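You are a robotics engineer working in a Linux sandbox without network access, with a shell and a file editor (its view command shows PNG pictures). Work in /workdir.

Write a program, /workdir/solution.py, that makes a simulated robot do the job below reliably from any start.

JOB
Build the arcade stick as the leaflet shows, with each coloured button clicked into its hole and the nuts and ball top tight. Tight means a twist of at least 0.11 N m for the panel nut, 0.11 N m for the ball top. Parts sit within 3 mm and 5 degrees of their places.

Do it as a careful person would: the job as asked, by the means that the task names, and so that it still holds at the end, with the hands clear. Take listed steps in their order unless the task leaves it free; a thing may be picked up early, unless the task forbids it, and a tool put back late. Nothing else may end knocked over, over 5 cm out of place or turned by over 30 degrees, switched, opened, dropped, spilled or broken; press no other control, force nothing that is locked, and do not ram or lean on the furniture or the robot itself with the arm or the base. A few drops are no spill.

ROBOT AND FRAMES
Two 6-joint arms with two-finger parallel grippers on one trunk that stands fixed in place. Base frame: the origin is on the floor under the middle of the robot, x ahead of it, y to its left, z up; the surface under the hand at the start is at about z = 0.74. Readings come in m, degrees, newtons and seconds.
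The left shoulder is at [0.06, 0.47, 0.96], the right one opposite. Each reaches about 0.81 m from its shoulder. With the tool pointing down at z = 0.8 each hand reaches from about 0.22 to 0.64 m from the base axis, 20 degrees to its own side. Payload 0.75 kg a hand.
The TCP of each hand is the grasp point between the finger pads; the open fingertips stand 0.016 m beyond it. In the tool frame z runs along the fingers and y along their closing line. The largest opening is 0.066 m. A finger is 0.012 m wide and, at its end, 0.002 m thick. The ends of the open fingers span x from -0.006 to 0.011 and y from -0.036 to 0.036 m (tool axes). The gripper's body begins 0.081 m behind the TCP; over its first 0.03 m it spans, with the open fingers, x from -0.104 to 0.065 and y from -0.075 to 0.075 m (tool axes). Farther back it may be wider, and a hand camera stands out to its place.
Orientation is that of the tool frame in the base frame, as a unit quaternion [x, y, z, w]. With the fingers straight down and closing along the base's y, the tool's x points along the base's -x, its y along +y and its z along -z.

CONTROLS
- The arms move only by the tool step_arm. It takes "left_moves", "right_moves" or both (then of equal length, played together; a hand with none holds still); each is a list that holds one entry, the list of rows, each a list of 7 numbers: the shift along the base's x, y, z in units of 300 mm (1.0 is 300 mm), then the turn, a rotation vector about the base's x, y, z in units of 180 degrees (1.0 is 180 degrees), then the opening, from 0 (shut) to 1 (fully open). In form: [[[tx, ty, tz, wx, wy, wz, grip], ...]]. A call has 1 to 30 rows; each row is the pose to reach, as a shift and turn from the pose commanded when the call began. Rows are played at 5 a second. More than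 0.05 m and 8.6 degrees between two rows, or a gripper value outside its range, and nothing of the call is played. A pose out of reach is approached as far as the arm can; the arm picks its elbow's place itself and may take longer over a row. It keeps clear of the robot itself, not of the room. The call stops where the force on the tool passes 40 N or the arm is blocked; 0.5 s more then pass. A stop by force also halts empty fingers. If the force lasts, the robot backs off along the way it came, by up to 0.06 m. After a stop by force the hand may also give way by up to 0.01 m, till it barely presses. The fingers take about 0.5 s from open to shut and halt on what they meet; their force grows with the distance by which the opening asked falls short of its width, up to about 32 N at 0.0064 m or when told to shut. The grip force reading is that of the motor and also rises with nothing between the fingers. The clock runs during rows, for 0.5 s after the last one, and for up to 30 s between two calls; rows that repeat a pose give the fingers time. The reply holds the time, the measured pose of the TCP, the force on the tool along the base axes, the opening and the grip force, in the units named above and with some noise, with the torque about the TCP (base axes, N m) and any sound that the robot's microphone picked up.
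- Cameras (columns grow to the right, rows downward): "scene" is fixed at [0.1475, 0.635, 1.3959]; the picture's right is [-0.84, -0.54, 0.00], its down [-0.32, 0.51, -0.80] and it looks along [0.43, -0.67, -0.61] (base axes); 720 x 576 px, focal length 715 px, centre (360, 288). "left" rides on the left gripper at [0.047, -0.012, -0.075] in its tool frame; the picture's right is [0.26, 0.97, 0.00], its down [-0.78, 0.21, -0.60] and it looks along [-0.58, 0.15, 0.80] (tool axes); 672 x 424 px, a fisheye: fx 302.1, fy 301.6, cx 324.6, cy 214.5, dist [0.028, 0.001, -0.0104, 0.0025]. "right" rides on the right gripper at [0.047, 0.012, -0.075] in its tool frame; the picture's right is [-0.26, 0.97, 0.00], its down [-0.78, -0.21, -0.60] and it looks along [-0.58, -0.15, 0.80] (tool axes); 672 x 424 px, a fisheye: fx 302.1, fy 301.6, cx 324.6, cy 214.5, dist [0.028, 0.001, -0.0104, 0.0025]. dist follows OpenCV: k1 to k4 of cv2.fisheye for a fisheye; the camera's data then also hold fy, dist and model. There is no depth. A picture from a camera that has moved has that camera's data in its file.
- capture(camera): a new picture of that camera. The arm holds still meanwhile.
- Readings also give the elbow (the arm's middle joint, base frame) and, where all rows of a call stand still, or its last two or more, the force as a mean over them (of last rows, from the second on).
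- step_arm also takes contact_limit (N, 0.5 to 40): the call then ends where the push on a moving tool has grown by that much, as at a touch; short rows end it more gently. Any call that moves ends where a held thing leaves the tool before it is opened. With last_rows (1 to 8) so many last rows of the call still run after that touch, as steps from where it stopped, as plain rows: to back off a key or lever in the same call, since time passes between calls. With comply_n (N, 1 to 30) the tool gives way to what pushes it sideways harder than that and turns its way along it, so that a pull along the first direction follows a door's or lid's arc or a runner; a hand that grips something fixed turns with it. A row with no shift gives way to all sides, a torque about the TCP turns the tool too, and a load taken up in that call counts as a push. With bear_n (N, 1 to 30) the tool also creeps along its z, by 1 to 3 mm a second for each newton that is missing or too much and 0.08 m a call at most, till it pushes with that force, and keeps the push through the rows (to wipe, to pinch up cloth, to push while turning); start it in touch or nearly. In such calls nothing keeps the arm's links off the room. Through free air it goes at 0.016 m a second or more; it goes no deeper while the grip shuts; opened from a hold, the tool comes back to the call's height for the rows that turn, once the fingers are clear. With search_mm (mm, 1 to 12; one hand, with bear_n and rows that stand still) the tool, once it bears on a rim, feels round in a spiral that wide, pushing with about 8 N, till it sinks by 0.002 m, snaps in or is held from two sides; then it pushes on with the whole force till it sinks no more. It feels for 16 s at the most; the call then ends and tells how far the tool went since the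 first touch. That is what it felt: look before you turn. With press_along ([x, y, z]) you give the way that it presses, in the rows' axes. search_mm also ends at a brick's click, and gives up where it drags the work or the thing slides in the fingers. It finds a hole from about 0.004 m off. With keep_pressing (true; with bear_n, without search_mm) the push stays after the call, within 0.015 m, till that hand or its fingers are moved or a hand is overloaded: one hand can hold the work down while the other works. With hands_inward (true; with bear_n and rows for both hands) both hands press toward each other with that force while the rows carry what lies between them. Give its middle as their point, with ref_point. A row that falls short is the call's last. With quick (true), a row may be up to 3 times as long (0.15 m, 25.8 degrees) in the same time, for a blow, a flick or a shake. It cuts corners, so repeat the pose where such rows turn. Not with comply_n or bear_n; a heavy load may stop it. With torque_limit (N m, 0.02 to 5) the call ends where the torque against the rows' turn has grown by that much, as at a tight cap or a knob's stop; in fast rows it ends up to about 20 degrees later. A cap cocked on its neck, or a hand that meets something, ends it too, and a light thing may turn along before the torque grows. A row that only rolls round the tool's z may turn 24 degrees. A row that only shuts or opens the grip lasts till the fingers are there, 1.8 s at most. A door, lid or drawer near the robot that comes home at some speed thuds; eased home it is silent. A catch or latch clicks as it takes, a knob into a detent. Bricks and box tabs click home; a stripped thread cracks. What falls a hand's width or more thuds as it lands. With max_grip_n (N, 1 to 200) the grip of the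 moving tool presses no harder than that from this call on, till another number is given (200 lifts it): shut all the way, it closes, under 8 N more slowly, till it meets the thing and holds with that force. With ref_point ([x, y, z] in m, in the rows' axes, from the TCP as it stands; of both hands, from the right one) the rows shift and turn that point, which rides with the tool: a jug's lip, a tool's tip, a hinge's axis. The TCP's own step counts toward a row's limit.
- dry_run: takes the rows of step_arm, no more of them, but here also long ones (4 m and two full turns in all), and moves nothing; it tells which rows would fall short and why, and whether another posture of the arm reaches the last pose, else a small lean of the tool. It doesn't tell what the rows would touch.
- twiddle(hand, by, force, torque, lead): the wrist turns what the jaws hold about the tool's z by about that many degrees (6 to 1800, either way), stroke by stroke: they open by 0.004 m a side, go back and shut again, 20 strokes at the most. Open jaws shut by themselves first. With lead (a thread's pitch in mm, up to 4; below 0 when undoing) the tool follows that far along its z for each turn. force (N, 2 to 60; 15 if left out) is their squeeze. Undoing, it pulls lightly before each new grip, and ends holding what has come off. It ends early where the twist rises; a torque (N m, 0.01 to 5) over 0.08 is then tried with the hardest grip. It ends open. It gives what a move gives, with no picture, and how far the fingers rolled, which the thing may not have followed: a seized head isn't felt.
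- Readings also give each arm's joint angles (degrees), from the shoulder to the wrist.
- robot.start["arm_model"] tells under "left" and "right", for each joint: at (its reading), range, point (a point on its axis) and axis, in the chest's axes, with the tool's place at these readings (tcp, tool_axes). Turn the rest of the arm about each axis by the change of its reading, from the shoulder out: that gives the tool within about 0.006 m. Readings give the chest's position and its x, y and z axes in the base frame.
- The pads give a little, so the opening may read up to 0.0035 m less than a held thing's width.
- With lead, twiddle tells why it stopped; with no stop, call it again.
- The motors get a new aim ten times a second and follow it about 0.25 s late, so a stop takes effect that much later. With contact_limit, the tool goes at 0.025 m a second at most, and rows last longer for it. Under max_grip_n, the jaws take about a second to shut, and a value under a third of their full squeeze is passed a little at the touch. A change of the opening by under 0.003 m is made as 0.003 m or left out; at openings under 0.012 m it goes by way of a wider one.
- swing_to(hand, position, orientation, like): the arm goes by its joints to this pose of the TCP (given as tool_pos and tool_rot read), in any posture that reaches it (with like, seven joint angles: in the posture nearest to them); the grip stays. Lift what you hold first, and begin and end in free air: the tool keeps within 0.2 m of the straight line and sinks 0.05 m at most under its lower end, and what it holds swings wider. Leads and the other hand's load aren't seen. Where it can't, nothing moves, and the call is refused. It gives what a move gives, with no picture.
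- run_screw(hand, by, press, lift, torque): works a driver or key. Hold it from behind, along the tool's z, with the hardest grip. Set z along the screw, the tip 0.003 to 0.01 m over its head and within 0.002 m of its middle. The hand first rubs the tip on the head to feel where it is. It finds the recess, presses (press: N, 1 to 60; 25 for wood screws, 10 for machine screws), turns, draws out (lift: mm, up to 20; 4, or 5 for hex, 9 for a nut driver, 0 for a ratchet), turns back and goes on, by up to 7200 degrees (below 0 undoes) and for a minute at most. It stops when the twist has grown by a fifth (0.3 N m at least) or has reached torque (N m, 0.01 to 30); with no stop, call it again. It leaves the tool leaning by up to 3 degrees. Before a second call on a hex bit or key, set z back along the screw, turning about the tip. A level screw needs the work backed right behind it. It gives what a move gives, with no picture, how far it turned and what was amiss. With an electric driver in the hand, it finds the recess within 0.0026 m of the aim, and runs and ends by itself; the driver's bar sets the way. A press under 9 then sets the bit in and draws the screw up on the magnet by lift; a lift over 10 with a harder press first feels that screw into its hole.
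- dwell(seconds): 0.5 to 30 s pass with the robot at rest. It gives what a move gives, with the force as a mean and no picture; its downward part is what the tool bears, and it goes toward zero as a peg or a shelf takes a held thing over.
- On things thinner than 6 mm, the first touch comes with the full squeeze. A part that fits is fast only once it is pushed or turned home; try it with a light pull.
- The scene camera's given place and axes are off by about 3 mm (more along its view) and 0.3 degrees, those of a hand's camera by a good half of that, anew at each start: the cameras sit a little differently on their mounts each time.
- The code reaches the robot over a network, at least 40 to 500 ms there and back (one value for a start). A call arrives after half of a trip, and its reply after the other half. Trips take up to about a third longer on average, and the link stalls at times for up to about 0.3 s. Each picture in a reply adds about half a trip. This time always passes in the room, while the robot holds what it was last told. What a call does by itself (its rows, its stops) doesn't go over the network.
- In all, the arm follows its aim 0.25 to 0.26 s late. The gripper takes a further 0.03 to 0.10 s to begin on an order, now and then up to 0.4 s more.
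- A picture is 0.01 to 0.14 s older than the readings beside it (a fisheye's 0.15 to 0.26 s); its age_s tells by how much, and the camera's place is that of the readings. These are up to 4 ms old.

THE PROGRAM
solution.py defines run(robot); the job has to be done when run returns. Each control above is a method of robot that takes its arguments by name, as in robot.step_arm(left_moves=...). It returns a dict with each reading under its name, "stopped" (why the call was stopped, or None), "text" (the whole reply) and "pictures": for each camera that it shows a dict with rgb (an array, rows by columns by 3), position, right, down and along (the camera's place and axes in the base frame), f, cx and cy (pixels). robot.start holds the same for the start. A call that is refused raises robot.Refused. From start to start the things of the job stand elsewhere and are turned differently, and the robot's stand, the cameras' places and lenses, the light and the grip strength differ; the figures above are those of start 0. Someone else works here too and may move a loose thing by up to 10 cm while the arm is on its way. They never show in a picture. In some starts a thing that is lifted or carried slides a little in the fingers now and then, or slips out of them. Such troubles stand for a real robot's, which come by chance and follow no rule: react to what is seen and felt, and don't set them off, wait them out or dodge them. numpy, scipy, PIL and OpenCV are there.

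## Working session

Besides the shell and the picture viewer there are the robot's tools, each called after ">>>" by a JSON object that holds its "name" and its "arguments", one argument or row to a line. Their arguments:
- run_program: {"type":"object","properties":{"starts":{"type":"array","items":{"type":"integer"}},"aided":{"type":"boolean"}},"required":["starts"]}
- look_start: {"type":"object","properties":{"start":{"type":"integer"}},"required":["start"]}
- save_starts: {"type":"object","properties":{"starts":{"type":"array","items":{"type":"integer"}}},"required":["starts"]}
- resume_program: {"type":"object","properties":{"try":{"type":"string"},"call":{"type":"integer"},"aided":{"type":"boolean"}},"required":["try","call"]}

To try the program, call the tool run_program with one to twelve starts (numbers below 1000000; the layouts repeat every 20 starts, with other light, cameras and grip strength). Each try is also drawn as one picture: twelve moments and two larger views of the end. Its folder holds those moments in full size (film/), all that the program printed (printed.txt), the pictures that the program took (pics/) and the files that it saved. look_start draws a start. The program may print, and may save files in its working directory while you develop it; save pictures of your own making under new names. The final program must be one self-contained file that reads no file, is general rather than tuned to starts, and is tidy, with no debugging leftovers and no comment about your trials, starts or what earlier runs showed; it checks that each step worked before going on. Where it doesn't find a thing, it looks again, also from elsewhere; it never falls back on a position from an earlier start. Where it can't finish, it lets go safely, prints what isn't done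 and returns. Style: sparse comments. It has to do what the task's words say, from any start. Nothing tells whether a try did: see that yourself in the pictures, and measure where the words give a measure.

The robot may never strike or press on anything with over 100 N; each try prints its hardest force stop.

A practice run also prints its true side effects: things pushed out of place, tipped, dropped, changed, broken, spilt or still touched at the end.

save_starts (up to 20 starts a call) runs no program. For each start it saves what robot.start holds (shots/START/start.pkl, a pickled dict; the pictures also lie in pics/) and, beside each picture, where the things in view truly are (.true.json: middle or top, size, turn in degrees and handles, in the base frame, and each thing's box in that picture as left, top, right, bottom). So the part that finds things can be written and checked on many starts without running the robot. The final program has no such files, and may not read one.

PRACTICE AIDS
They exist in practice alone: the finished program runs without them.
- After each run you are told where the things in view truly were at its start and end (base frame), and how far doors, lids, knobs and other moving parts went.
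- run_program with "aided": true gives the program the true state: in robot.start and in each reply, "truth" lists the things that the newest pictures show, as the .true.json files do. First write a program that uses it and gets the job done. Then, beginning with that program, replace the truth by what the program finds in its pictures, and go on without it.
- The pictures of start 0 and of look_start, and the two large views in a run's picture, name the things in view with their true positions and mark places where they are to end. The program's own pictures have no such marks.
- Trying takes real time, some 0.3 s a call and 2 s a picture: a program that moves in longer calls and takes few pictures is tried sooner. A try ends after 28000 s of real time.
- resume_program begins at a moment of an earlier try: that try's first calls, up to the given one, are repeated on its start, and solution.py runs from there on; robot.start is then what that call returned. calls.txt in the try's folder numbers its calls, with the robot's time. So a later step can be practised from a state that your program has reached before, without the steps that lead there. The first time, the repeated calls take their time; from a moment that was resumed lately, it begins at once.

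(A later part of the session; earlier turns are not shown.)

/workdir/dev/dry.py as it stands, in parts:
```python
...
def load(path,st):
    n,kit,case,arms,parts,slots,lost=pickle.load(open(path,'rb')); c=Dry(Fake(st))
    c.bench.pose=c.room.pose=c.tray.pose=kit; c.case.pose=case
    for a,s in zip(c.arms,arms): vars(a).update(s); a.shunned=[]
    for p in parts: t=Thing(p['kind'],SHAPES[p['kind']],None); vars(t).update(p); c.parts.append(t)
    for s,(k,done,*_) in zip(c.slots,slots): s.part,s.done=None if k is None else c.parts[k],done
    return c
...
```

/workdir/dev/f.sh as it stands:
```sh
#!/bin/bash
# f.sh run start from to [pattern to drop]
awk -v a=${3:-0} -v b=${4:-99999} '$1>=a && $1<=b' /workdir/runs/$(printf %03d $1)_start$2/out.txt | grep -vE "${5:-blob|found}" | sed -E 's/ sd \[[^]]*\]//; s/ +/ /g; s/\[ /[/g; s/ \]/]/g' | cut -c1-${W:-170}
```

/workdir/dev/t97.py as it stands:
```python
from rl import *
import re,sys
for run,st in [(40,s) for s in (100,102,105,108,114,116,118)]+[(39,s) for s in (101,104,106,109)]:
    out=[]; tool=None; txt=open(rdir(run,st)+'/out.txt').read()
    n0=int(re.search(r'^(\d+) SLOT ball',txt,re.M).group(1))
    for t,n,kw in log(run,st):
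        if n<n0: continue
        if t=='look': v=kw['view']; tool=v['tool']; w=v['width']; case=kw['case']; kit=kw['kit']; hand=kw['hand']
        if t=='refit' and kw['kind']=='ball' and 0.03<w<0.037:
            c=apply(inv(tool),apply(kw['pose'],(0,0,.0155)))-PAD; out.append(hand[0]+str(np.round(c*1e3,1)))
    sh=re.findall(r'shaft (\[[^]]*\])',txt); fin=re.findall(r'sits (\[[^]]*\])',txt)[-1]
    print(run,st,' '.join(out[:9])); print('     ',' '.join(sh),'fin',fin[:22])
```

```bash
cd /workdir/dev; sed -n 1,494p src/a_geom.py
```

```text
"""Builds the arcade stick. Poses are in the base frame; the kit's own measures are from the floor under the case's middle."""
import collections
import contextlib
import copy
import functools
import itertools

import cv2
import numpy as np
from scipy import ndimage
from scipy.linalg import block_diag
from scipy.spatial.transform import Rotation

MM = 1e-3
DEG = np.pi / 180
EX, EY, EZ = np.eye(3)
PLANAR = np.array([1, 1, 0, 0, 0, 1])
norm = np.linalg.norm


class Trouble(Exception):
    """A step did not work out."""


def rot(v):
    return cv2.Rodrigues(np.asarray(v, float))[0]


def rotvec(R):
    return Rotation.from_matrix(R).as_rotvec()


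def unit(v):
    return v / np.maximum(norm(v, axis=-1, keepdims=True), 1e-12)


def frame(p=(0, 0, 0), R=np.eye(3)):
    T = np.eye(4)
    T[:3, :3], T[:3, 3] = R, p
    return T


def inv(T):
    return frame(-T[:3, :3].T @ T[:3, 3], T[:3, :3].T)


def apply(T, P):
    return np.asarray(P) @ T[:3, :3].T + T[:3, 3]


def moved(T, d, pivot=None):
    """T shifted by d[:3] and turned by d[3:] about the pivot, its own origin if none is given."""
    pivot = T[:3, 3] if pivot is None else pivot
    R = rot(d[3:])
    return frame(pivot + d[:3] + R @ (T[:3, 3] - pivot), R @ T[:3, :3])


def shifted(T, v):
    return frame(T[:3, 3] + v, T[:3, :3])


def gap(A, B):
    return np.r_[A[:3, 3] - B[:3, 3], rotvec(A[:3, :3] @ B[:3, :3].T)]


def angle(a, b):
    return np.arccos(np.clip(unit(a) @ unit(b), -1, 1))


def wrap(a, period=2 * np.pi):
    return (a + period / 2) % period - period / 2


def heading(v):
    return np.arctan2(v[1], v[0])


def level(a):
    return np.array([np.cos(a), np.sin(a), 0.0])


def spread(shift, turn):
    """Covariance of a pose from its deviations in mm and degrees."""
    return np.diag(np.r_[np.broadcast_to(shift, 3) * MM, np.broadcast_to(turn, 3) * DEG] ** 2 + 1e-12)


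class View:
    """A picture with its lens and its camera's pose."""

    GAIN = 30000

    def __init__(self, picture, pose):
        self.rgb, self.pose = picture['rgb'], pose
        self.focal = np.array([picture['f'], picture.get('fy', picture['f'])])
        self.centre = np.array([picture['cx'], picture['cy']])
        self.dist = picture['dist'] if picture.get('model') == 'fisheye' else None
        smooth = cv2.GaussianBlur(self.rgb.astype(np.float32) / 255, (0, 0), 0.8) ** 0.8
        self.slopes = [cv2.Sobel(smooth, cv2.CV_32F, k, 1 - k, scale=self.GAIN / 8).astype(np.int16) for k in (1, 0)]
        self.free = np.zeros(self.rgb.shape[:2], bool)
        self.free[3:-3, 3:-3] = True
        if self.dist is not None:
            v, u = np.indices(self.free.shape)
            self.free &= np.hypot(u - self.centre[0], v - self.centre[1]) < 325
        self.maps = {}

    @property
    def eye(self):
        return self.pose[:3, 3]

    def bend(self, t):
        (k1, k2, k3, k4), s = self.dist, t * t
        return 1 + s * (k1 + s * (k2 + s * (k3 + s * k4)))

    def project(self, P):
        q = (np.asarray(P) - self.eye) @ self.pose[:3, :3]
        if self.dist is None:
            return q[..., :2] / np.maximum(q[..., 2:], 1e-3) * self.focal + self.centre
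        r = np.sqrt(q[..., 0] ** 2 + q[..., 1] ** 2 + 1e-18)
        t = np.arctan2(r, q[..., 2])
        return q[..., :2] * (t * self.bend(np.minimum(t, 1.4)) / r)[..., None] * self.focal + self.centre

    def ray(self, uv):
        m = (np.asarray(uv, float) - self.centre) / self.focal
        if self.dist is None:
            return unit(np.concatenate([m, np.ones_like(m[..., :1])], -1)) @ self.pose[:3, :3].T
        t = bent = norm(m, axis=-1, keepdims=True)
        for _ in range(5):
            t = bent / self.bend(t)
        return np.concatenate([unit(m) * np.sin(t), np.cos(t)], -1) @ self.pose[:3, :3].T

    def hit(self, uv, z):
        d = self.ray(uv)
        return self.eye + d * ((z - self.eye[2]) / d[..., 2:])

    def shows(self, uv):
        h, w = self.free.shape
        i = np.round(uv).astype(int)
        return self.free[np.clip(i[..., 1], 0, h - 1), np.clip(i[..., 0], 0, w - 1)]

    @staticmethod
    def sample(image, uv):
        grid = uv.reshape(-1, uv.shape[-2], 2).astype(np.float32)
        return cv2.remap(image, grid, None, cv2.INTER_LINEAR).reshape(uv.shape[:-1] + image.shape[2:])

    def normals(self, P, T):
        uv = self.project(P)
        t = unit(self.project(P + T * 1e-4) - uv)
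        return uv, np.stack([t[..., 1], -t[..., 0]], -1)

    def flow(self, P, pivot):
        """How the points move in the picture as their body shifts and turns about the pivot."""
        steps = [np.broadcast_to(e, P.shape) for e in np.eye(3)] + [np.cross(e, P - pivot) for e in np.eye(3)]
        return np.moveaxis(self.project(P + 1e-5 * np.array(steps)) - self.project(P), 0, -1) / 1e-5

    def edge_field(self):
        """For each pixel: how clear an edge it is on, and twice the angle of that edge's normal."""
        gx, gy = (g.astype(np.float32) / self.GAIN for g in self.slopes)
        xx, yy, xy = (np.einsum('ijk,ijk->ij', a, b) for a, b in ((gx, gx), (gy, gy), (gx, gy)))
        return np.clip((np.sqrt(xx + yy) - 0.008) / 0.045, 0, 1) * self.free, np.arctan2(2 * xy, xx - yy)

    def edge_maps(self, blur):
        """For eight directions, how much edge there is around each pixel; at half the size for a wide blur."""
        if blur not in self.maps:
            size, way = self.edge_field()
            maps = [size * np.square(np.square(np.maximum(np.cos(way - np.float32(k * np.pi / 4)), 0))) for k in range(8)]
            if blur >= 2:
                maps = [cv2.resize(m, None, fx=0.5, fy=0.5, interpolation=cv2.INTER_AREA) for m in maps]
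            maps = np.array([cv2.GaussianBlur(m, (0, 0), blur / 2 if blur >= 2 else blur) for m in maps])
            self.maps[blur] = (maps - 0.7 * maps.mean(0)).astype(np.float16)
        return self.maps[blur]

    def edge_score(self, uv, n, blur):
        """How well edges with these normals show at these pixels."""
        maps = self.edge_maps(blur)
        i = (uv + 0.5).astype(np.int32) >> int(blur >= 2)
        way = np.round(np.arctan2(n[..., 1], n[..., 0]) / (np.pi / 8)).astype(int) % 8
        return maps[way, np.clip(i[..., 1], 0, maps.shape[1] - 1), np.clip(i[..., 0], 0, maps.shape[2] - 1)].astype(np.float32)

    def peaks(self, uv, n, reach):
        """Along each normal, at every half pixel: the exact place of an edge there, and its strength."""
        o = np.arange(-reach - 0.5, reach + 0.51, 0.5)
        line = uv[:, None] + o[:, None] * n[:, None]
        gx, gy = (self.sample(g, line) / self.GAIN for g in self.slopes)
        nx, ny = n[:, 0, None, None], n[:, 1, None, None]
        across, along = norm(gx * nx + gy * ny, axis=2), norm(gx * ny - gy * nx, axis=2)
        a, b, c = across[:, :-2], across[:, 1:-1], across[:, 2:]
        peak = (b >= a) & (b > c) & (b > 1.5 * along[:, 1:-1]) & (b > 0.01)
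        return o[1:-1] + peak * 0.25 * (a - c) / np.minimum(a - 2 * b + c, -1e-9), peak * b

    def find_edges(self, uv, n, reach):
        """Distance to the likeliest edge along each normal, and its weight."""
        off, size = self.peaks(uv, n, reach)
        best = np.arange(len(uv)), (np.sqrt(np.minimum(size, 0.12)) * np.exp(-0.5 * (off / (0.6 * reach)) ** 2)).argmax(1)
        return off[best], np.minimum(size[best] / 0.04, 1)


class Shape:
    """Edges, round sides and solid blocks of a body. Sizes are given in mm."""

    step = 1.2

    def __init__(self):
        self.P, self.T, self.W = np.zeros((0, 3)), np.zeros((0, 3)), np.zeros(0)
        self.boxes, self.drums, self.sides, self.balls = [], [], [], []

    def add(self, P, T, weight):
        self.P, self.T = np.vstack([self.P, P * MM]), np.vstack([self.T, np.broadcast_to(T, P.shape)])
        self.W = np.r_[self.W, np.full(len(P), weight)]

    def line(self, a, b, weight=1.0):
        a, b = np.array(a, float), np.array(b, float)
        n = max(2, int(norm(b - a) / self.step))
        self.add(a + (b - a) * ((np.arange(n) + 0.5) / n)[:, None], unit(b - a), weight)

    def loop(self, corners, z, weight=1.0):
        for a, b in zip(corners, corners[1:] + corners[:1]):
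            self.line((*a, z), (*b, z), weight)

    def circle(self, centre, r, weight=1.0, start=0.0, span=2 * np.pi):
        n = max(int(1.6 * span), int(r * span / self.step))
        a = start + span * (np.arange(n) + 0.5) / n
        self.add(np.array(centre) + r * np.c_[np.cos(a), np.sin(a), 0 * a], np.c_[-np.sin(a), np.cos(a), 0 * a], weight)

    def outline(self, x, y, z, r=0.0, weight=1.0):
        for k in range(2):
            self.line((x[k], y[0] + r, z), (x[k], y[1] - r, z), weight)
            self.line((x[0] + r, y[k], z), (x[1] - r, y[k], z), weight)
        if r > 2:
            for k, c in enumerate([(x[1] - r, y[1] - r), (x[0] + r, y[1] - r), (x[0] + r, y[0] + r), (x[1] - r, y[0] + r)]):
                self.circle((*c, z), r, weight, k * np.pi / 2, np.pi / 2)

    def solid(self, x, y, z):
        self.boxes.append(np.sort(np.array([x, y, z], float)).T * MM)

    def box(self, x, y, z, weight=1.0):
        self.solid(x, y, z)
        for h in z:
            self.outline(x, y, h, 0, weight)
        for c in itertools.product(x, y):
            self.line((*c, z[0]), (*c, z[1]), weight)

    def drum(self, r, z, at=(0, 0), rims=(1.0, 1.0), weight=1.0):
        self.drums.append(np.array([*at, r, *z]) * MM)
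        if weight:
            self.sides.append((self.drums[-1], weight))
        for h, w in zip(z, rims):
            if w:
                self.circle((*at, h), r, w)

    def bounds(self):
        corners = self.boxes + [[(x - r, y - r, z0), (x + r, y + r, z1)] for x, y, r, z0, z1 in self.drums]
        corners = np.vstack(corners + [[centre - r, centre + r] for centre, r in self.balls])
        return corners.min(0), corners.max(0)

    def edges(self, eye):
        """Points, tangents and weights of the edges, with the outlines of round parts as the eye sees them."""
        P, T, W = [self.P], [self.T], [self.W]
        for (x, y, r, z0, z1), weight in self.sides:
            d = eye[:2] - (x, y)
            if norm(d) > 1.2 * r:
                n = max(1, int((z1 - z0) / MM / self.step))
                for a in heading(d) + np.array([-1, 1]) * np.arccos(r / norm(d)):
                    P.append(r * level(a) + np.c_[np.full(n, x), np.full(n, y), z0 + (z1 - z0) * (np.arange(n) + 0.5) / n])
                    T.append(np.tile(EZ, (n, 1)))
                    W.append(np.full(n, weight))
        for centre, r in self.balls:
            d = eye - centre
            e1 = unit(np.cross(d, (0.3, 0.5, 0.1)))
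            e2, a, k = np.cross(unit(d), e1), np.arange(90)[:, None] * np.pi / 45, r * r / (d @ d)
            P.append(centre + k * d + r * np.sqrt(1 - k) * (np.cos(a) * e1 + np.sin(a) * e2))
            T.append(np.cos(a) * e2 - np.sin(a) * e1)
            W.append(np.ones(90))
        return np.vstack(P), np.vstack(T), np.concatenate(W)

    def hides(self, P, eye, grow=-0.3 * MM):
        """Which points lie behind the solids."""
        d = (eye - P)[:, None] + 1e-12
        hidden = np.zeros(len(P), bool)
        if self.boxes:
            B = np.array(self.boxes)
            a, b = (B[:, 0] - grow - P[:, None]) / d, (B[:, 1] + grow - P[:, None]) / d
            hidden |= (np.maximum(np.minimum(a, b).max(2), 0) < np.minimum(np.maximum(a, b).min(2), 1)).any(1)
        if self.drums:
            x, y, r, z0, z1 = np.array(self.drums).T
            px, py, dd = P[:, :1] - x, P[:, 1:2] - y, (d[..., :2] ** 2).sum(2)
            mid = -(px * d[..., 0] + py * d[..., 1]) / dd
            half = np.sqrt(np.maximum(mid ** 2 - (px ** 2 + py ** 2 - (r + grow) ** 2) / dd, 0))
            a, b = (z0 - grow - P[:, 2:]) / d[..., 2], (z1 + grow - P[:, 2:]) / d[..., 2]
            first = np.maximum(np.maximum(np.minimum(a, b), mid - half), 0)
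            hidden |= (first < np.minimum(np.minimum(np.maximum(a, b), mid + half), 1)).any(1)
        for centre, r in self.balls:
            t = np.clip(((centre - P) * d[:, 0]).sum(1) / (d[:, 0] ** 2).sum(1), 0, 1)
            hidden |= norm(P + t[:, None] * d[:, 0] - centre, axis=1) < r + grow
        return hidden

    def skin(self):
        """Some points on the outside."""
        P = np.vstack([self.edges(eye)[0] for eye in np.eye(3)])
        return P[::max(1, len(P) // 250)]

    def distance(self, P):
        """Distance of each point from the solids, below zero inside."""
        best = np.full(len(P), 1.0)
        parts = []
        if self.boxes:
            B = np.array(self.boxes)
            parts.append(np.maximum(B[:, 0] - P[:, None], P[:, None] - B[:, 1]))
        if self.drums:
            x, y, r, z0, z1 = np.array(self.drums).T
            parts.append(np.stack([np.hypot(P[:, :1] - x, P[:, 1:2] - y) - r, np.maximum(z0 - P[:, 2:], P[:, 2:] - z1)], -1))
        for out in parts:
            best = np.minimum(best, (norm(np.maximum(out, 0), axis=2) + np.minimum(out.max(2), 0)).min(1))
        for centre, r in self.balls:
            best = np.minimum(best, norm(P - centre, axis=1) - r)
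        return best


class Thing:
    def __init__(self, kind, shape, pose, colour=None):
        self.kind, self.shape, self.pose, self.colour = kind, shape, pose, colour
        self.fitted = self.checked = False

    @property
    def at(self):
        return self.pose[:3, 3]

    @property
    def axis(self):
        return self.pose[:3, 2]

    @property
    def name(self):
        return f'{self.colour} button' if self.kind == 'button' else self.kind

    @property
    def tilt(self):
        return angle(self.axis, EZ)

    @property
    def middle(self):
        return apply(self.pose, sum(self.shape.bounds) / 2)

    @property
    def size(self):
        return (self.shape.bounds[1] - self.shape.bounds[0]).max()

    def distance(self, P):
        return self.shape.distance(apply(inv(self.pose), P))

    def hides(self, P, eye, grow):
        back = inv(self.pose)
        return self.shape.hides(apply(back, P), apply(back, eye), grow)

    def put(self, pose):
        other = copy.copy(self)
        other.pose = pose
        return other


def seen_edges(view, things, others=()):
    """The edges of the things that neither they, the others nor the fingers hide."""
    parts = []
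    for thing in things:
        P, T, W = thing.shape.edges(apply(inv(thing.pose), view.eye))
        parts.append((apply(thing.pose, P), T @ thing.pose[:3, :3].T, W))
    P, T, W = (np.concatenate(x) for x in zip(*parts))
    uv = view.project(P)
    length = np.cumsum(np.minimum(norm(view.project(P + T * Shape.step * MM) - uv, axis=1) / 4, 1))
    keep = np.nonzero(view.shows(uv) & (np.diff(np.floor(length), prepend=0) > 0))[0]
    for group, grow in ((things, -0.3 * MM), (others, 0.7 * MM)):
        for thing in group:
            keep = keep[~thing.hides(P[keep], view.eye, grow)]
    return P[keep], T[keep], W[keep]


class Fit:
    """The motion d about a pivot that lays model edges on those of the pictures; each picture may slip by `slack` pixels."""

    def __init__(self, views, sets, pivot, cov, d, reaches, slack=1e-3):
        self.pivot, slips = pivot, np.eye(len(views))
        prior, x = block_diag(np.linalg.inv(cov), np.eye(2 * len(views)) / slack ** 2), np.r_[d, np.zeros(2 * len(views))]
        for reach in reaches:
            motion, rows = moved(np.eye(4), x[:6], pivot), []
            for view, (P, T, W), own in zip(views, sets, slips):
                P = apply(motion, P)
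                uv, n = view.normals(P, T @ motion[:3, :3].T)
                off, w = view.find_edges(uv + own @ x[6:].reshape(-1, 2), n, reach)
                rows.append((np.c_[np.einsum('ij,ijk->ik', n, view.flow(P, pivot + x[:3])), np.kron(own, n)], off, w * W, W))
            J, off, w, W = (np.concatenate(column) for column in zip(*rows))
            step = 0 * x
            for scale in (0.5, 0.35, 0.3):
                soft = w / (1 + ((off - J @ step) / (scale * reach)) ** 2) ** 2
                info = (J.T * soft) @ J
                step = np.linalg.solve(info + prior, (J.T * soft) @ off - prior @ x)
            x = x + step
        self.d, self.info, self.cov, self.count = x[:6], info[:6, :6], np.linalg.inv(info + prior)[:6, :6], W.sum()
        self.matched = (w * np.exp(-((off - J @ step) / 0.9) ** 2)).sum()
        self.share = self.matched / self.count
        self.merit = self.matched - 0.5 * x @ prior @ x
        self.unbiased = self.d + np.linalg.solve(self.info + np.linalg.inv(spread(30, 10)), prior[:6] @ x)


def guesses(views, sets, pivot, cov, count):
    """The likeliest motions on a grid over the directions in which the picture is most in doubt."""
    sizes, axes = np.linalg.eigh(cov)
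    root = axes * np.sqrt(np.maximum(sizes, 0))
    thin = max(1, sum(len(s[0]) for s in sets) // 350)
    data = [(view, *view.normals(P[::thin], T[::thin]), view.flow(P[::thin], pivot), W[::thin])
            for view, (P, T, W) in zip(views, sets)]
    A = np.vstack([np.einsum('ij,ijk->ik', n, flow) for _, _, n, flow, _ in data]) @ root
    _, pixels, ways = np.linalg.svd(A / np.sqrt(len(A)), full_matrices=False)
    for step in (1.5, 2.5, 4.0, 6.0):
        halves = (2.7 * pixels[:4] / step + 0.5).astype(int)
        if np.prod(2 * halves + 1) < 9000:
            break
    grid = np.stack(np.meshgrid(*[np.arange(-h, h + 1) for h in halves], indexing='ij'), -1) * step / pixels[:4]
    D = grid @ ways[:4] @ root.T
    score = sum(view.edge_score(uv + (D @ flow.reshape(-1, 6).T).reshape(D.shape[:-1] + (-1, 2)), n, max(1.5, 0.8 * step)) @ W
                for view, uv, n, flow, W in data)
    score = score * np.exp(-0.015 * (grid ** 2).sum(-1))
    peak = score == ndimage.maximum_filter(score, 3)
    return D[peak][np.argsort(-score[peak])[:count]], step


def rivals(views, sets, pivot, cov, d, count=160, reach=16):
    """The best of many quick fits that start from around d."""
    motion, prior, rows = moved(np.eye(4), d, pivot), np.linalg.inv(cov), []
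    thin = max(1, sum(len(s[0]) for s in sets) // 300)
    for view, (P, T, W) in zip(views, sets):
        P = apply(motion, P[::thin])
        uv, n = view.normals(P, T[::thin] @ motion[:3, :3].T)
        rows.append((np.einsum('ij,ijk->ik', n, view.flow(P, pivot + d[:3])), *view.peaks(uv, n, reach), thin * W[::thin]))
    J, off, size, W = (np.concatenate(x) for x in zip(*rows))
    size, outer, points = np.minimum(size / 0.04, 1), (J[:, :, None] * J[:, None]).reshape(-1, 36), np.arange(len(J))
    root = np.linalg.cholesky(np.linalg.inv(J.T @ J / len(J) / 5 ** 2 + prior))
    D = np.random.default_rng(0).normal(size=(count, 6)) @ root.T
    for blur in (2.5, 1.7, 1.1, 0.7):
        mass, pull = (ndimage.gaussian_filter1d(x, 2 * blur, mode='constant') * 5 * blur for x in (size, size * off))
        pull = pull / (mass + 1e-9)
        for _ in range(3):
            at = points, np.clip(np.round(2 * (D @ J.T + reach)).astype(int), 0, 4 * reach)
            w = W * np.minimum(mass[at], 1)
            D = np.linalg.solve((w @ outer).reshape(-1, 6, 6) + prior, ((w * pull[at]) @ J - prior @ d)[..., None])[..., 0]
    merit = w.sum(1) - 0.5 * (((d + D) @ prior) * (d + D)).sum(1)
    best = []
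    for k in np.argsort(-merit)[:30]:
        if all(np.abs(J @ (D[k] - other)).max() > 2 for other in best):
            best.append(D[k])
    return d + np.array(best[:3])


def align(views, things, cov, others=(), pivot=None, tries=3):
    """Fits things, as one rigid body, to the pictures; None where too little of them is in view."""
    pivot = things[0].at if pivot is None else pivot

    def edges(d):
        there = [t.put(moved(t.pose, d, pivot)) for t in things]
        back = inv(moved(np.eye(4), d, pivot))
        found = [(v, seen_edges(v, there, others)) for v in views]
        found = [(v, (apply(back, P), T @ back[:3, :3].T, W)) for v, (P, T, W) in found if len(P) > 5]
        return tuple(zip(*found)) if sum(len(s[0]) for _, s in found) > 15 else None

    def best_of(starts, reaches):
        return max((Fit(*data, pivot, cov, d, reaches) for d in starts), key=lambda f: f.merit)

    data = edges(np.zeros(6))
    if data is None:
        return None
    starts, step = guesses(*data, pivot, cov, tries)
    best = best_of(starts, (2 * step + 1, step + 2, 3, 2))
    for _ in range(3):
        data = edges(best.d)
        if data is None:
            return None
        last = Fit(*data, pivot, cov, best.d, (3, 2, 2))
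        best = best_of(rivals(*data, pivot, cov, last.d), (3, 2, 2))
        if best.merit < 1.02 * last.merit:
            return max(best, last, key=lambda f: f.merit)
    return best


def scan(views, things, offsets, blur, count):
    """How well the things' edges show when they are shifted by each offset, and how much edge is in view."""
    score, weight = np.zeros(len(offsets)), 0.0
    for view in views:
        P, T, W = seen_edges(view, things)
        thin = max(1, len(P) // count)
        if len(P) > 3:
            P, T, W = P[::thin], T[::thin], W[::thin] * thin
            score += view.edge_score(view.project(P + offsets[:, None]), view.normals(P, T)[1], blur) @ W
            weight += W.sum()
    return score, weight
```

```bash
cd /workdir/dev; python3 t97.py; W=130 ./f.sh 40 116 0 99999 'blob|found|settle|sink|look|truth' | awk '/SLOT sleeve/{f=1} f' | grep -v stroke | head -70
```

```text
40 100 r[ 0.6 -0.3 -3.5] r[ 1.1 -0.6 -3.3] l[-3.   0.4  4. ] l[-2.9  0.4  4.2] l[-2.8  0.3  4.1] l[-2.4  0.7  3.7] l[-3.   0.3  3.9] l[-2.2  0.7  3.8] l[-3.   0.4  3.9]
      [-45.62  98.25 844.28] [-46.77  98.02 844.23] [-46.66  97.84 844.23] [-44.15  98.51 844.29] fin [-1.24  0.45  1.69 -0.
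40 102 r[-1.  -0.2 -2.2] r[-0.6  1.3  0.4] r[-0.5 -0.1 -2.8]
      [ -5.95  66.31 843.68] [ -5.56  65.87 843.62] fin [-0.32  0.68  1.1   0.
40 105 r[-1.1 -0.5 -2.5] r[-1.6 -1.1 -2.5] l[-2.2  0.1 -0.5] l[-2.5  0.5 -0.2] l[-2.4 -0.   0.5]
      [-27.71  87.51 844.46] [-27.5   87.27 844.48] fin [-0.82  1.07  1.28  0.
40 108 r[-1.7  0.2 -4.6] r[-1.1 -0.6 -4.2] l[1.  0.6 0.6] l[1.9 0.3 0.6] l[ 1.1 -0.2  0.9]
      [-43.64 100.92 843.81] [-44.   101.24 843.79] fin [-0.04  0.8   1.18  0.
40 114 l[-3.9  0.2 -5.5] l[-4.3  0.4 -4.7] l[-4.2 -0.  -5.9]
      [ -0.2   66.89 843.48] [ -0.43  66.59 843.46] fin [-0.76  1.19  0.79  0.
40 116 r[-1.6 -0.6 -2.9] r[ 0.9 -0.4 -2.2] l[-2.9  0.3  0.2] l[-3.6  0.2  1.5] l[-3.7  0.2  1.6] l[-3.4 -0.5  2.1] l[-3.7  0.3  1.9] l[-3.  -0.6  1.8] l[-3.5  0.   1.7]
      [-32.31  89.48 842.97] [-31.98  89.13 843.02] fin [-0.84  1.65  1.14  0.
40 118 r[-0.8 -0.4 -1.8] r[ 0.  -0.6 -3.1] r[-1.3 -0.6 -2. ]
      [ -2.74  66.66 843.32] [ -2.59  66.56 843.27] fin [-0.31  1.01  1.07  0.
39 101 r[-0.4 -0.1 -1.6] r[-0.2 -0.6 -2.1] r[-0.1 -0.3 -2.1]
      [-25.43  85.53 843.97] [-25.29  85.41 843.93] fin [-0.68  0.66  1.27 -0.
39 104 r[-1.4 -0.4 -1.6] r[-0.7 -1.1 -3. ] r[ 0.2 -0.6 -3.3]
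      [-22.87  89.68 844.19] [-23.79  89.33 844.19] fin [ 0.82  1.34  1.49  0.
39 106 r[ 0.5 -0.  -3.9] r[ 0.2 -1.3 -4.8] r[ 1.2 -0.2 -5.1]
      [  1.44  70.2  844.12] [  1.7   69.63 844.09] fin [ 0.18  0.87  0.57  0.
39 109 r[ 1.1 -0.3 -2.7] r[ 1.5 -0.3 -0.4] r[1.4 0.  0. ]
      [-32.69  95.29 843.65] [-32.57  95.26 843.64] fin [ 0.08  1.36  1.85  0.
1519 SLOT sleeve [2. 70.] clock 3896.4 real 2818 cpu 139 mem 392
1532 refit joystick [-1.58 1.27 0.13 0.02 0.24 0.] n 117 sh 0.43 -> [-31.6 89.71 756.97]
1532 shaft [-32.31 89.48 842.97] [-0.01 -0. 1.]
1532 PLAN sleeve [-170.1 -21.2 767.5] t0 s0.62 left cost 0.33 lean 15
1535 refit sleeve [0.81 -1.45 0.41 -0.03 0.02 0.] n 54 sh 0.81 -> [-169.31 -22.61 750.17]
1540 at pick err [-0.96 0.6 -1.49 -0.03 -0. 0.2] -0.001488440513840561
1541 shut width 12.0 of 13.0 12.5
1543 refit sleeve [0.08 -1.06 2.38 -1. -0.62 -0.07] n 48 sh 0.83 -> [-168.56 -23.5 776.21]
1546 refit sleeve [-0.1 0.03 0. 0.02 -0.02 -0.02] n 48 sh 0.86 -> [-32.12 90.04 859.89]
1555 refit sleeve [-0.06 0.08 0.08 -0.08 -0.04 0.02] n 48 sh 0.84 -> [-33.54 91.73 845.69]
1555 seat 0 off 2.56 [-1.23 2.25 43.69 0.44 0.44 -0.09]
1562 seat 0 off 0.42 [0.12 -0.41 47.2 0.09 -0.1 -0.19]
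1576 refit sleeve [-0.2 0.48 1.02 0.15 -0.19 0.] n 39 sh 0.67 -> [-32.46 90.01 803.02]
1576 sits [-0.14 0.52 1.02 0.1 -0.22 30.]
1576 SLOT washer [2. 70.] clock 4014.1 real 2887 cpu 142 mem 392
1576 PLAN washer [-167.3 -165.3 761.] t0 s0.75 right cost 1.64 lean 40
1582 refit washer [0.18 1.81 0.21 -0.03 0.05 0.] n 76 sh 0.83 -> [-167.16 -163.47 760.42]
1586 at pick err [0.31 0.04 -0.01 0.04 -0.23 0.02] -1.006698792305194e-05
1587 shut width 36.6 of 38.0 7.1
1589 refit washer [0.26 0.34 0.26 -0.02 0.1 -0.05] n 63 sh 0.90 -> [-166.62 -165.02 783.41]
1592 refit washer [-0.19 -0.15 -0.1 0.11 0.12 -0.06] n 64 sh 0.90 -> [-31.46 91.38 872.19]
1600 refit washer [-0.1 -0.19 0.07 -0.12 0.06 0.01] n 64 sh 0.87 -> [-32.25 89.37 849.65]
1600 seat 0 off 0.13 [0.06 -0.11 46.65 -0.1 0.02 -0.02]
1612 refit washer [-0.79 -0.94 0.79 1.09 -1.34 0.] n 54 sh 0.91 -> [-33.08 88.56 803.79]
1612 sits [-0.77 -0.92 0.79 1.77 -0.51 -69.99]
1612 SLOT ball [2. 70.] clock 4088.4 real 2940 cpu 144 mem 392
1625 refit joystick [0.31 -0.33 0.05 0.03 0.03 0.] n 36 sh 0.44 -> [-31.32 89.4 757.02]
1625 shaft [-31.98 89.13 843.02] [-0.01 -0. 1.]
1625 PLAN ball [-126.1 -241.5 764.1] t0 s0.65 right cost 1.88 lean 45
1625 STAGE ball [-126.1 -241.5 764.1] t0 s0.65 right lean 5 -> ball [-170. -20. 767.2] t0 s0.65
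1631 refit ball [1.38 0.86 -1.07 -0. 0. -0.01] n 61 sh 0.66 -> [-124.69 -240.6 747.58]
1640 at pick err [0.05 -0.25 -0.21 0.09 0.13 -0.13] -0.00021353088976316936
1641 shut width 33.9 of 35.0 13.1
1643 refit ball [-0.09 -0.53 2.08 0.01 -0.01 -0.01] n 58 sh 0.90 -> [-123.76 -240.72 775.62]
1646 odd 58 58.27479690035713
1646 refit ball [-0.05 -0.14 0.23 0.01 -0. 0.] n 59 sh 0.86 -> [-169.65 -19.28 770.99]
1653 refit ball [-1.87 -1.94 -0.09 -0. -0. -0.01] n 65 sh 0.47 -> [-171.86 -21.94 751.61]
1653 PLAN ball [-171.9 -21.9 767.1] t0 s0.65 left cost 0.36 lean 20
1659 refit ball [0.54 -0.05 -1.09 0. -0. 0.] n 64 sh 0.58 -> [-171.33 -21.99 750.52]
1667 at pick err [-3.58 0.01 -0.75 0.29 0.25 -0.05] -0.0007481640816584534
1668 shut width 33.9 of 35.0 13.7
1670 refit ball [-1.81 -1.68 -0.08 4.5 -4.07 -6.25] n 58 sh 0.92 -> [-170.84 -24.81 779.89]
1673 refit ball [1.07 -0.1 -1.05 -0. 0.19 0.01] n 58 sh 0.71 -> [-30.99 90.76 859.77]
1678 refit ball [0.2 -0.01 -0.15 -0. 0.03 0.01] n 59 sh 0.71 -> [-31.73 88.73 850.67]
1678 seat 0 off 0.47 [0.26 -0.4 13.17 -0.13 -0.26 0.02]
1682 rests [1.93 -1.57 7.19 -0.31 -0.65 -0.03]
1683 turned 7 [0.57 0.68 0.33 0.19 0.03 -0.03] [1. -0.7 -0.3]
1684 pull [0.31 -0.4 6.] [0.3 -0.4 -0.7]
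1685 refit ball [-0.53 -0.52 -0.44 0.09 0.01 -0.41] n 60 sh 0.77 -> [-31.63 88.91 850.58]
1686 blocked [-0.25 -0.71 18.38 0.14 0.18 -0.41]
1695 refit ball [0.24 0.69 0.31 -0.04 -0.04 0.37] n 59 sh 0.67 -> [-32.55 90.71 849.33]
1695 seat 1 off 1.68 [-0.56 1.59 11.83 0.07 0.38 0.43]
1703 seat 1 off 0.43 [-0.34 0.27 11.84 -0.05 0.05 -0.18]
1706 rests [0.73 -0.87 7.28 -0.18 -0.22 -0.24]
1707 turned 7 [0.8 0.42 -0.18 0.12 -0.02 -0.17] [0.6 -0.5 -1.3]
1708 pull [-0.1 0.73 5.09] [5.2 -3.9 -1.]
1709 refit ball [-0.94 -0.31 -0.18 0.07 -0.02 -0.45] n 60 sh 0.75 -> [-32.13 90.05 849.5]
1710 blocked [-0.76 0.81 18.25 0.21 0.08 -0.54]
1719 refit ball [0.42 0.77 0.27 -0.04 -0.03 0.38] n 58 sh 0.71 -> [-31.16 88.89 849.53]
1719 seat 2 off 0.81 [0.83 -0.24 12.03 -0.22 -0.3 0.46]
1727 seat 2 off 0.48 [0. 0.08 11.43 -0.02 -0.09 0.03]
1730 rests [1.81 0.42 7.53 0.03 -0.27 0.01]
1731 turned 7 [0.12 0.76 -0.28 -0.01 -0.12 -0.03] [-1. 0.2 -2.3]
1732 pull [-0.26 0.09 7.92] [-0.7 0.4 -1.1]
1733 refit ball [-0.51 -0.65 -0.42 0.09 0. -0.44] n 60 sh 0.76 -> [-32.5 89.17 852.29]
1734 blocked [-0.96 -0.85 18.58 0.07 0.17 -0.31]
1739 refit ball [0.25 0.8 0.29 -0.04 -0.03 0.42] n 59 sh 0.70 -> [-31.27 90.34 851.21]
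1739 seat 3 off 0.85 [0.72 1.21 13.71 -0.05 0. 0.54]
1747 seat 3 off 1.39 [0.67 -0.91 10.76 -0.01 -0.11 -0.12]
1753 seat 3 off 0.27 [0.08 0.36 13.32 -0.13 -0.11 0.15]
```

```bash
cd /workdir/dev; W=110 ./f.sh 40 116 1745 99999 'blob|found|settle|sink|look|truth|refit|turned|blocked' | head -24; echo; W=110 ./f.sh 40 100 1485 99999 'blob|found|settle|sink|look|truth|refit|turned|blocked|pull|seat|stroke' | head -50; for s in 102 105 108 114 118; do W=110 ./f.sh 40 $s 0 99999 'blob|found|settle|sink|look|truth' | grep rests | tr '\n' ' '; echo; done
```

```text
1747 seat 3 off 1.39 [0.67 -0.91 10.76 -0.01 -0.11 -0.12]
1753 seat 3 off 0.27 [0.08 0.36 13.32 -0.13 -0.11 0.15]
1757 rests [0.97 -0.69 6.98 -0.25 -0.41 0.06]
1759 pull [-0.09 0.42 4.79] [5.4 -4.4 0.3]
1763 seat 4 off 0.88 [-0.13 0.56 12.51 -0.01 -0.13 0.2]
1766 seat 4 off 0.29 [-0.5 0.1 11.4 -0. 0.03 -0.01]
1769 rests [0.3 -0.86 7.12 -0.23 -0.14 0.01]
1771 pull [1.4 -0.36 7.79] [4. -3. -0.1]
1782 seat 5 off 1.43 [2.06 -0.07 12.94 -0.08 -0.35 0.48]
1788 seat 5 off 0.31 [0.74 -0.13 12.73 0.09 0.07 -0.03]
1792 rests [3.45 0.7 6.55 0.05 -0.45 -0.11]
1794 pull [-0.77 0.33 0.11] [4.7 -4.2 -3.5]
1795 pull [-2.26 0.59 0.31] [3.1 -3. -6.8]
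1799 slid [-2.45 0.11 0. 0. 0. 0.96] [-34.26 19.58 0. 0. 0. 1.7]
1799 sits [1.69 0.49 4.24 0. -0. 70.]
1799 sweep left 29 15.000000000000018
1807 stroke 0.39 [0.75 -1.11 0.72] [0.12 1.83 -0.91 -0.19 -0.24 0.19] [-8.57 6.48 0.3] 0.07 0
1811 stroke 0.78 [1.48 -0.45 1.08] [-0.31 1.04 -0.77 0.11 -0.23 0.42] [-9. 7.39 -0.08] 0.11 0
1817 stroke 1.17 [0.01 1.29 0.35] [-0.59 -0.08 0.1 0.03 0.03 0.13] [-9.54 7.18 0.4] 0.05 0
1821 stroke 1.56 [-0.06 -0.33 0.5] [-0.3 0.8 -0.76 0.16 -0.06 0.21] [-9.32 7.02 0.01] 0.07 0
1825 stroke 1.94 [-0.09 -0.13 -0.56] [-0.23 -0.46 0.43 -0.2 0.01 0.24] [-8.75 6.99 0.19] 0.05 0
1829 stroke 2.33 [-0.47 0.37 0.2] [-0.31 -0.78 0.17 -0.1 0.13 0.19] [-10.06 7.28 -0.08] 0.06 0
1833 stroke 2.72 [0.16 -0.55 -0.16] [-0.33 -0.07 0.3 -0.12 -0.1 0.08] [-9.31 6.51 0.01] 0.04 0
1839 stroke 3.11 [1.05 0.89 -1.11] [0.2 0.03 0.83 -0.1 -0.03 0.17] [-10.6 8.06 1.36] 0.08 0

1485 sits [0.3 -0.57 0.25 -0.04 0.03 80.]
1485 SLOT ball [2. 70.] clock 3736.8 real 2805 cpu 114 mem 642
1498 shaft [-46.77 98.02 844.23] [-0.01 -0. 1.]
1498 STAGE ball [5.1 -365.4 753.] t0 s0.62 right lean 10 -> ball [-170. -120. 767.2] t0 s0.62
1512 at pick err [-0.13 -0.04 0.41 0.02 -0.1 -0.08] 0.0004062450856590072
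1513 shut width 33.6 of 35.0 16.9
1526 PLAN ball [-170.8 -120.5 767.2] t0 s0.62 left cost 1.63 lean 40
1539 at pick err [-1.57 1.48 0.28 0.56 -0.01 0.15] 0.0002842434651810777
1540 shut width 33.9 of 35.0 13.5
1552 rests [0.3 0.18 6.22 0.17 -0.23 0.2]
1564 rests [-0.01 -0.78 6.35 0.06 -0.24 -0.03]
1579 rests [0.21 -1.18 6.1 0.22 -0.24 -0.19]
1600 rests [0.72 -0.2 6.28 0.13 -0.2 0.04]
1621 rests [0.07 -1.82 6.14 0.04 -0.59 -0.13]
1630 rests [1.44 -1.14 9.41 0.16 -0.34 -0.27]
1648 rests [0.38 0.48 6.43 0.28 -0.46 -0.18]
1659 rests [-0.07 -1.24 9.39 -0.27 -0.24 0.19]
1674 rests [1.32 -0.49 5.92 0.12 -0.13 -0.14]
1678 TROUBLE the ball does not go into its place
1703 scene [0.8 0.91 -0.05 0.01 0.01 0.19] 0.6543988139529553
1703 SLOT ball [2. 70.] clock 4191.9 real 3063 cpu 126 mem 642
1714 shaft [-46.66 97.84 844.23] [-0.01 -0. 1.]
1714 PLAN ball [-172.9 -119.4 764.8] t0 s0.59 left cost 1.59 lean 40
1725 at pick err [-0.78 1.8 -0.58 0.58 0.35 0.1] -0.000583051864937234
1726 shut width 33.9 of 35.0 12.8
1750 rests [0.51 -0.54 6.41 0.3 -0.25 -0.1]
1770 rests [1.48 -1.14 6.45 -0.18 -0.37 0.04]
1795 rests [0.47 -1.19 6.45 0.13 -0.4 -0.16]
1813 rests [1.35 -0.39 6.5 0.03 -0.46 0.05]
1841 rests [0.38 -0.72 6.46 0.12 -0.46 -0.05]
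1852 rests [1.35 -0.85 11.47 -0.07 -0.2 0.07]
1874 rests [0.15 0.14 6.48 -0.03 -0.45 -0.14]
1895 rests [0.42 -1.6 6.16 0.23 -0.73 -0.01]
1914 rests [1.61 -0.62 6.21 0.31 -0.79 -0.19]
1918 TROUBLE the ball does not go into its place
1944 scene [0.86 0.89 -0.05 0.01 0.01 0.19] 0.6536801841337183
1944 SLOT ball [2. 70.] clock 4684.9 real 3321 cpu 134 mem 642
1955 shaft [-44.15 98.51 844.29] [-0.01 -0. 1.]
1955 PLAN ball [-173. -117.3 765.3] t0 s0.62 left cost 1.56 lean 40
1966 at pick err [-0.83 0.98 -0.04 0.32 0.37 0.21] -3.6906600637376386e-05
1967 shut width 33.9 of 35.0 13.0
1989 rests [-0.19 0.12 6.73 0.09 -0.07 -0.02]
1996 sits [1.68 -0.22 4.46 -0. -0. 80.]
1996 sweep left 23 19.999999999999993
2069 sits [-1.24 0.45 1.69 -0. 0. -0.]
2072 END [] clock 5146.4 real 3579 cpu 141
285 rests [0.48 -0.47 6.49 -0.15 -0.09 0.1] 423 rests [0.97 0.03 6.7 0.32 -0.29 0.14] 593 rests [0.48 -0.23 7.79 0.67 0.13 0.15] 738 rests [0.44 -0.63 5.9 -0.24 -0.2 0.22] 1366 rests [2.29 1.58 5.23 0.81 -0.39 -0.17] 
435 rests [-0.07 0.14 7.1 -0.4 -0.2 -0.1] 551 rests [0.55 0.95 6.06 0.26 -0.18 0.] 679 rests [-0.45 -0.99 5.81 0.23 0.3 -0.14] 905 rests [-0.91 0.78 6.52 -0.04 0.16 0.22] 1553 rests [0.64 -0.1 6.22 0.2 -0.28 0.14] 
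401 rests [0.28 -0.65 6.68 -0.52 -0.02 0.09] 514 rests [0.15 -1.22 6.8 0.22 -0.13 0.04] 692 rests [0.55 -0.46 7.5 -0. 0.03 0.11] 846 rests [0.5 -0.81 6.28 -0.08 -0.14 -0.06] 864 rests [1.39 0.25 6.49 -0.05 -0.43 0.12] 1530 rests [1.04 0.74 6.36 0.49 -0.18 -0.28] 
375 rests [-0.32 -0.2 7.53 -0.43 0.25 -0.08] 492 rests [0.1 0.45 7.02 -0.16 0.18 0.32] 587 rests [-0.66 -0. 7.15 0.26 0.35 0.04] 737 rests [0.11 0.77 6.21 0.07 -0.32 0.25] 1548 rests [0.9 0.53 7.54 0.33 -0.51 -0.23] 
352 rests [-0.62 -0.29 7.34 -0.45 0.08 -0.12] 476 rests [-0.35 0.58 6.73 0.22 0.18 0.09] 576 rests [-0.45 0.08 6.35 0.06 -0.01 0.51] 813 rests [1.34 0.63 5.68 0.15 -0.09 0.25] 1581 rests [0.28 1.88 6.32 0.42 -0.21 -0.03] 
```

```bash
cd /workdir/dev; W=130 ./f.sh 40 116 1670 1686 'blob|found|truth'; ls /workdir/runs/040_start116/ | head -30 | tr '\n' ' '; tail -c 2500 /workdir/runs/040_start116/printed.txt
```

```text
1670 look left [-174.68 -22.62 806.75] innov [0.45 0.4 -0.23 0.07 0.08 -0.16] n 153 sh 0.76 
1670 refit ball [-1.81 -1.68 -0.08 4.5 -4.07 -6.25] n 58 sh 0.92 -> [-170.84 -24.81 779.89]
1673 look left [-36.03 92.23 887.67] innov [-0.01 -0.03 -0.05 0.01 -0.04 0.07] n 67 sh 0.98 
1673 refit ball [1.07 -0.1 -1.05 -0. 0.19 0.01] n 58 sh 0.71 -> [-30.99 90.76 859.77]
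1674 settle 0 [0.48 -0.64 1.03 -0.17 0. -0.15] [0.47 -0.73 1.03]
1675 settle 1 [1.46 -0.48 2.38 -0.04 -0.38 0.25] [1.65 -0.47 2.42]
1676 settle 2 [-0.06 0.81 -0.51 0.17 -0.2 0.09] [0.04 0.9 -0.49]
1677 settle 3 [0.07 0.33 -1.19 0.11 0.28 0.] [-0.07 0.38 -1.22]
1678 look left [-37.3 90.19 878.52] innov [-0. 0.01 0.2 -0.03 -0.02 0.07] n 66 sh 0.97 
1678 refit ball [0.2 -0.01 -0.15 -0. 0.03 0.01] n 59 sh 0.71 -> [-31.73 88.73 850.67]
1678 seat 0 off 0.47 [0.26 -0.4 13.17 -0.13 -0.26 0.02]
1679 sink [-37.25 89.66 876.31] lag 0.2 [1.6 -1.4 2.9]
1680 sink [-37.06 89.77 873.62] lag -0.0 [-0.2 -0.3 1.5]
1681 sink [-36.33 89.47 872.71] lag 1.6 [1. -1.3 5.9]
1682 sink [-35.82 89.11 872.6] lag 3.7 [0.9 -0.6 8.3]
1682 rests [1.93 -1.57 7.19 -0.31 -0.65 -0.03]
1683 turned 7 [0.57 0.68 0.33 0.19 0.03 -0.03] [1. -0.7 -0.3]
1684 pull [0.31 -0.4 6.] [0.3 -0.4 -0.7]
1685 look left [-35.14 93.35 879.] innov [-0.85 -0.53 -0.1 -0.04 -0.04 0.25] n 136 sh 0.81 
1685 refit ball [-0.53 -0.52 -0.44 0.09 0.01 -0.41] n 60 sh 0.77 -> [-31.63 88.91 850.58]
1686 blocked [-0.25 -0.71 18.38 0.14 0.18 -0.41]
calls.txt ck_1137.pkl ck_1216.pkl ck_124.pkl ck_1257.pkl ck_1296.pkl ck_1332.pkl ck_1382.pkl ck_1424.pkl ck_1473.pkl ck_1519.pkl ck_1576.pkl ck_1612.pkl ck_373.pkl ck_421.pkl ck_545.pkl ck_684.pkl ck_803.pkl ck_968.pkl film film.png log.pkl out.txt pics printed.txt solution.py 
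```

```bash
cd /workdir/dev; for s in 100 102 105 108 114 118; do echo == $s; W=110 ./f.sh 40 $s 0 99999 'blob|found|settle|sink|look|truth' | grep -E 'refit ball|shut width 3[34]\.|TROUBLE' | awk '/shut/{n=0} {n++} n<4' | grep -v shut | tail -9| cut -c1-75; done
```

```text
== 100
1504 refit ball [1.68 -0.64 0.31 -0. -0. -0.] n 63 sh 0.86 -> [6.81 -366.02
1515 refit ball [-1.26 -0.39 3.6 -0.01 0. -0.] n 61 sh 0.95 -> [6.7 -366.85
1518 refit ball [-0.24 -0.18 0.66 0. -0.01 -0.01] n 60 sh 0.83 -> [-168.35 
1542 refit ball [1.43 -2.21 -0.89 0.05 0.03 -0.03] n 58 sh 0.71 -> [-167.49
1545 refit ball [-0.23 -0.12 0.1 0.01 -0.01 -0.01] n 59 sh 0.71 -> [-46.42 
1728 refit ball [0.8 -0.44 -0.35 0.01 0.09 0.13] n 59 sh 0.77 -> [-170.42 -
1731 refit ball [0.5 0.17 -0.38 -0.02 0.06 -0.02] n 59 sh 0.78 -> [-46.65 9
1969 refit ball [-1.23 2.08 0.27 -0.02 -0.01 0.01] n 62 sh 0.73 -> [-172.01
1972 refit ball [0.31 0.05 -0.19 0. -0. 0.01] n 62 sh 0.74 -> [-43.86 97.02
== 102
1338 refit ball [-1.52 1.87 -0.22 0. 0. 0.] n 69 sh 0.87 -> [-170.53 -314.5
1348 refit ball [-1.43 -2.4 1.67 0.76 -3.85 1.74] n 61 sh 0.85 -> [-171.06 
1351 refit ball [-0.1 -0.25 -0.07 0.03 -0.01 -0.] n 61 sh 0.81 -> [-11.05 6
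== 105
748 TROUBLE the left hand did not get through: stopped in row 9 (left hand)
1506 refit ball [0.21 1.92 -0.12 -0. -0. -0.] n 62 sh 0.52 -> [-165.17 -236
1516 refit ball [3.14 -0.48 1.73 0.02 0.16 0.25] n 59 sh 0.92 -> [-164.55 -
1519 refit ball [-0.05 -0.08 0.12 0.02 -0.01 -0.] n 59 sh 0.95 -> [-170.82 
1543 refit ball [0.95 -1.37 1.6 -0.06 -0.04 -0.02] n 59 sh 0.81 -> [-171.43
1546 refit ball [0.61 -0.13 -0.73 0.02 0.1 -0.01] n 58 sh 0.84 -> [-26.11 8
== 108
1470 refit ball [0.64 1.68 -0.76 0. 0. 0.] n 61 sh 0.84 -> [-102.48 -184.15
1480 refit ball [-0.48 0.26 3.34 0.08 -0.28 0.12] n 58 sh 0.87 -> [-101.6 -
1483 refit ball [-0.12 -0.03 0.25 0.01 -0.04 0.01] n 59 sh 0.81 -> [-168.43
1505 refit ball [-0.48 0.49 -1.56 -0. -0. -0.] n 65 sh 0.80 -> [-173.81 -11
1508 refit ball [0.13 -0.03 -0.2 -0.01 -0.01 0.01] n 66 sh 0.71 -> [-46.29 
== 114
1008 TROUBLE the right hand does not reach that far
1528 refit ball [2.85 -1.33 -0.78 -0. -0. -0.] n 66 sh 0.72 -> [-109.3 -95.
1539 refit ball [-1.48 1.25 1.45 -0.44 -0.53 0.] n 61 sh 0.72 -> [-110.87 -
1542 refit ball [1. -0.1 -0.8 1.27 -2.33 0.5] n 61 sh 0.75 -> [2.99 67.75 8
== 118
648 TROUBLE the left hand did not get through: stopped in row 6 (left hand)
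1543 refit ball [0.58 -2.5 -0.29 -0. 0. -0.] n 68 sh 0.92 -> [-164.61 -282.
1553 refit ball [-0.16 0.76 2.16 -0.05 -0.01 0.01] n 59 sh 0.95 -> [-164.07
1557 refit ball [-0.4 -0.92 0.53 0.08 -0.06 0.01] n 60 sh 0.72 -> [0.34 64.
```

```bash
cd /workdir/dev; cat harness.py; python3 - <<'E'
import json,glob
for s in range(20):
    for f in glob.glob(f'/workdir/shots/{s}/pics/*scene.true.json'):
        d=json.load(open(f)); d=d['things'] if isinstance(d,dict) and 'things' in d else d
        print(s,[ {k:v for k,v in x.items() if k not in('box','name')} for x in d if 'ball' in x['name']])
E
```

```text
import pickle as _pickle, sys as _sys, time as _time
LOG = []
_out = open('out.txt', 'w')
np.set_printoptions(precision=2, suppress=True, linewidth=220)
def say(*a):
    print(len(Spy.calls), *a, file=_out); _out.flush()
def keep(tag, **kw):
    kw = {k: (dict(rgb=v.rgb, pose=v.pose.copy(), focal=v.focal, centre=v.centre, dist=v.dist, free=np.packbits(v.free), tool=getattr(v, 'tool', None), width=getattr(v, 'width', None)) if isinstance(v, View) else copy.deepcopy(v)) for k, v in kw.items()}
    _pickle.dump((tag, len(Spy.calls), kw), _log); _log.flush()
_log = open('log.pkl', 'wb')
def mmdeg(d): return np.r_[d[:3] * 1e3, d[3:] / DEG]
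class Spy:
    calls = []
    def __init__(s, robot): s.robot = robot; s.start = robot.start; s.Refused = robot.Refused; s.truth = robot.start.get('truth'); s.clock = 0
    def __getattr__(s, name):
        def call(**kw):
            r = getattr(s.robot, name)(**kw); Spy.calls.append(name)
            if r.get('truth'): s.truth = r['truth']
            s.clock = r.get('clock', s.clock)
            extra = [l for l in r['text'].split('\n') if (l.split(':')[0] not in r or 'heard' in l) and 'joints allow' not in l]
            if name != 'capture' and (extra or r['stopped']): say('   >>', name, r['stopped'], extra)
            keep('call', name=name, kw=kw, reply={k: v for k, v in r.items() if k != 'pictures'})
            return r
        return call
0 []
1 []
2 []
3 []
4 []
5 []
6 []
7 []
8 []
9 []
10 []
11 []
12 []
13 []
14 []
15 []
16 []
17 []
18 []
19 []
```

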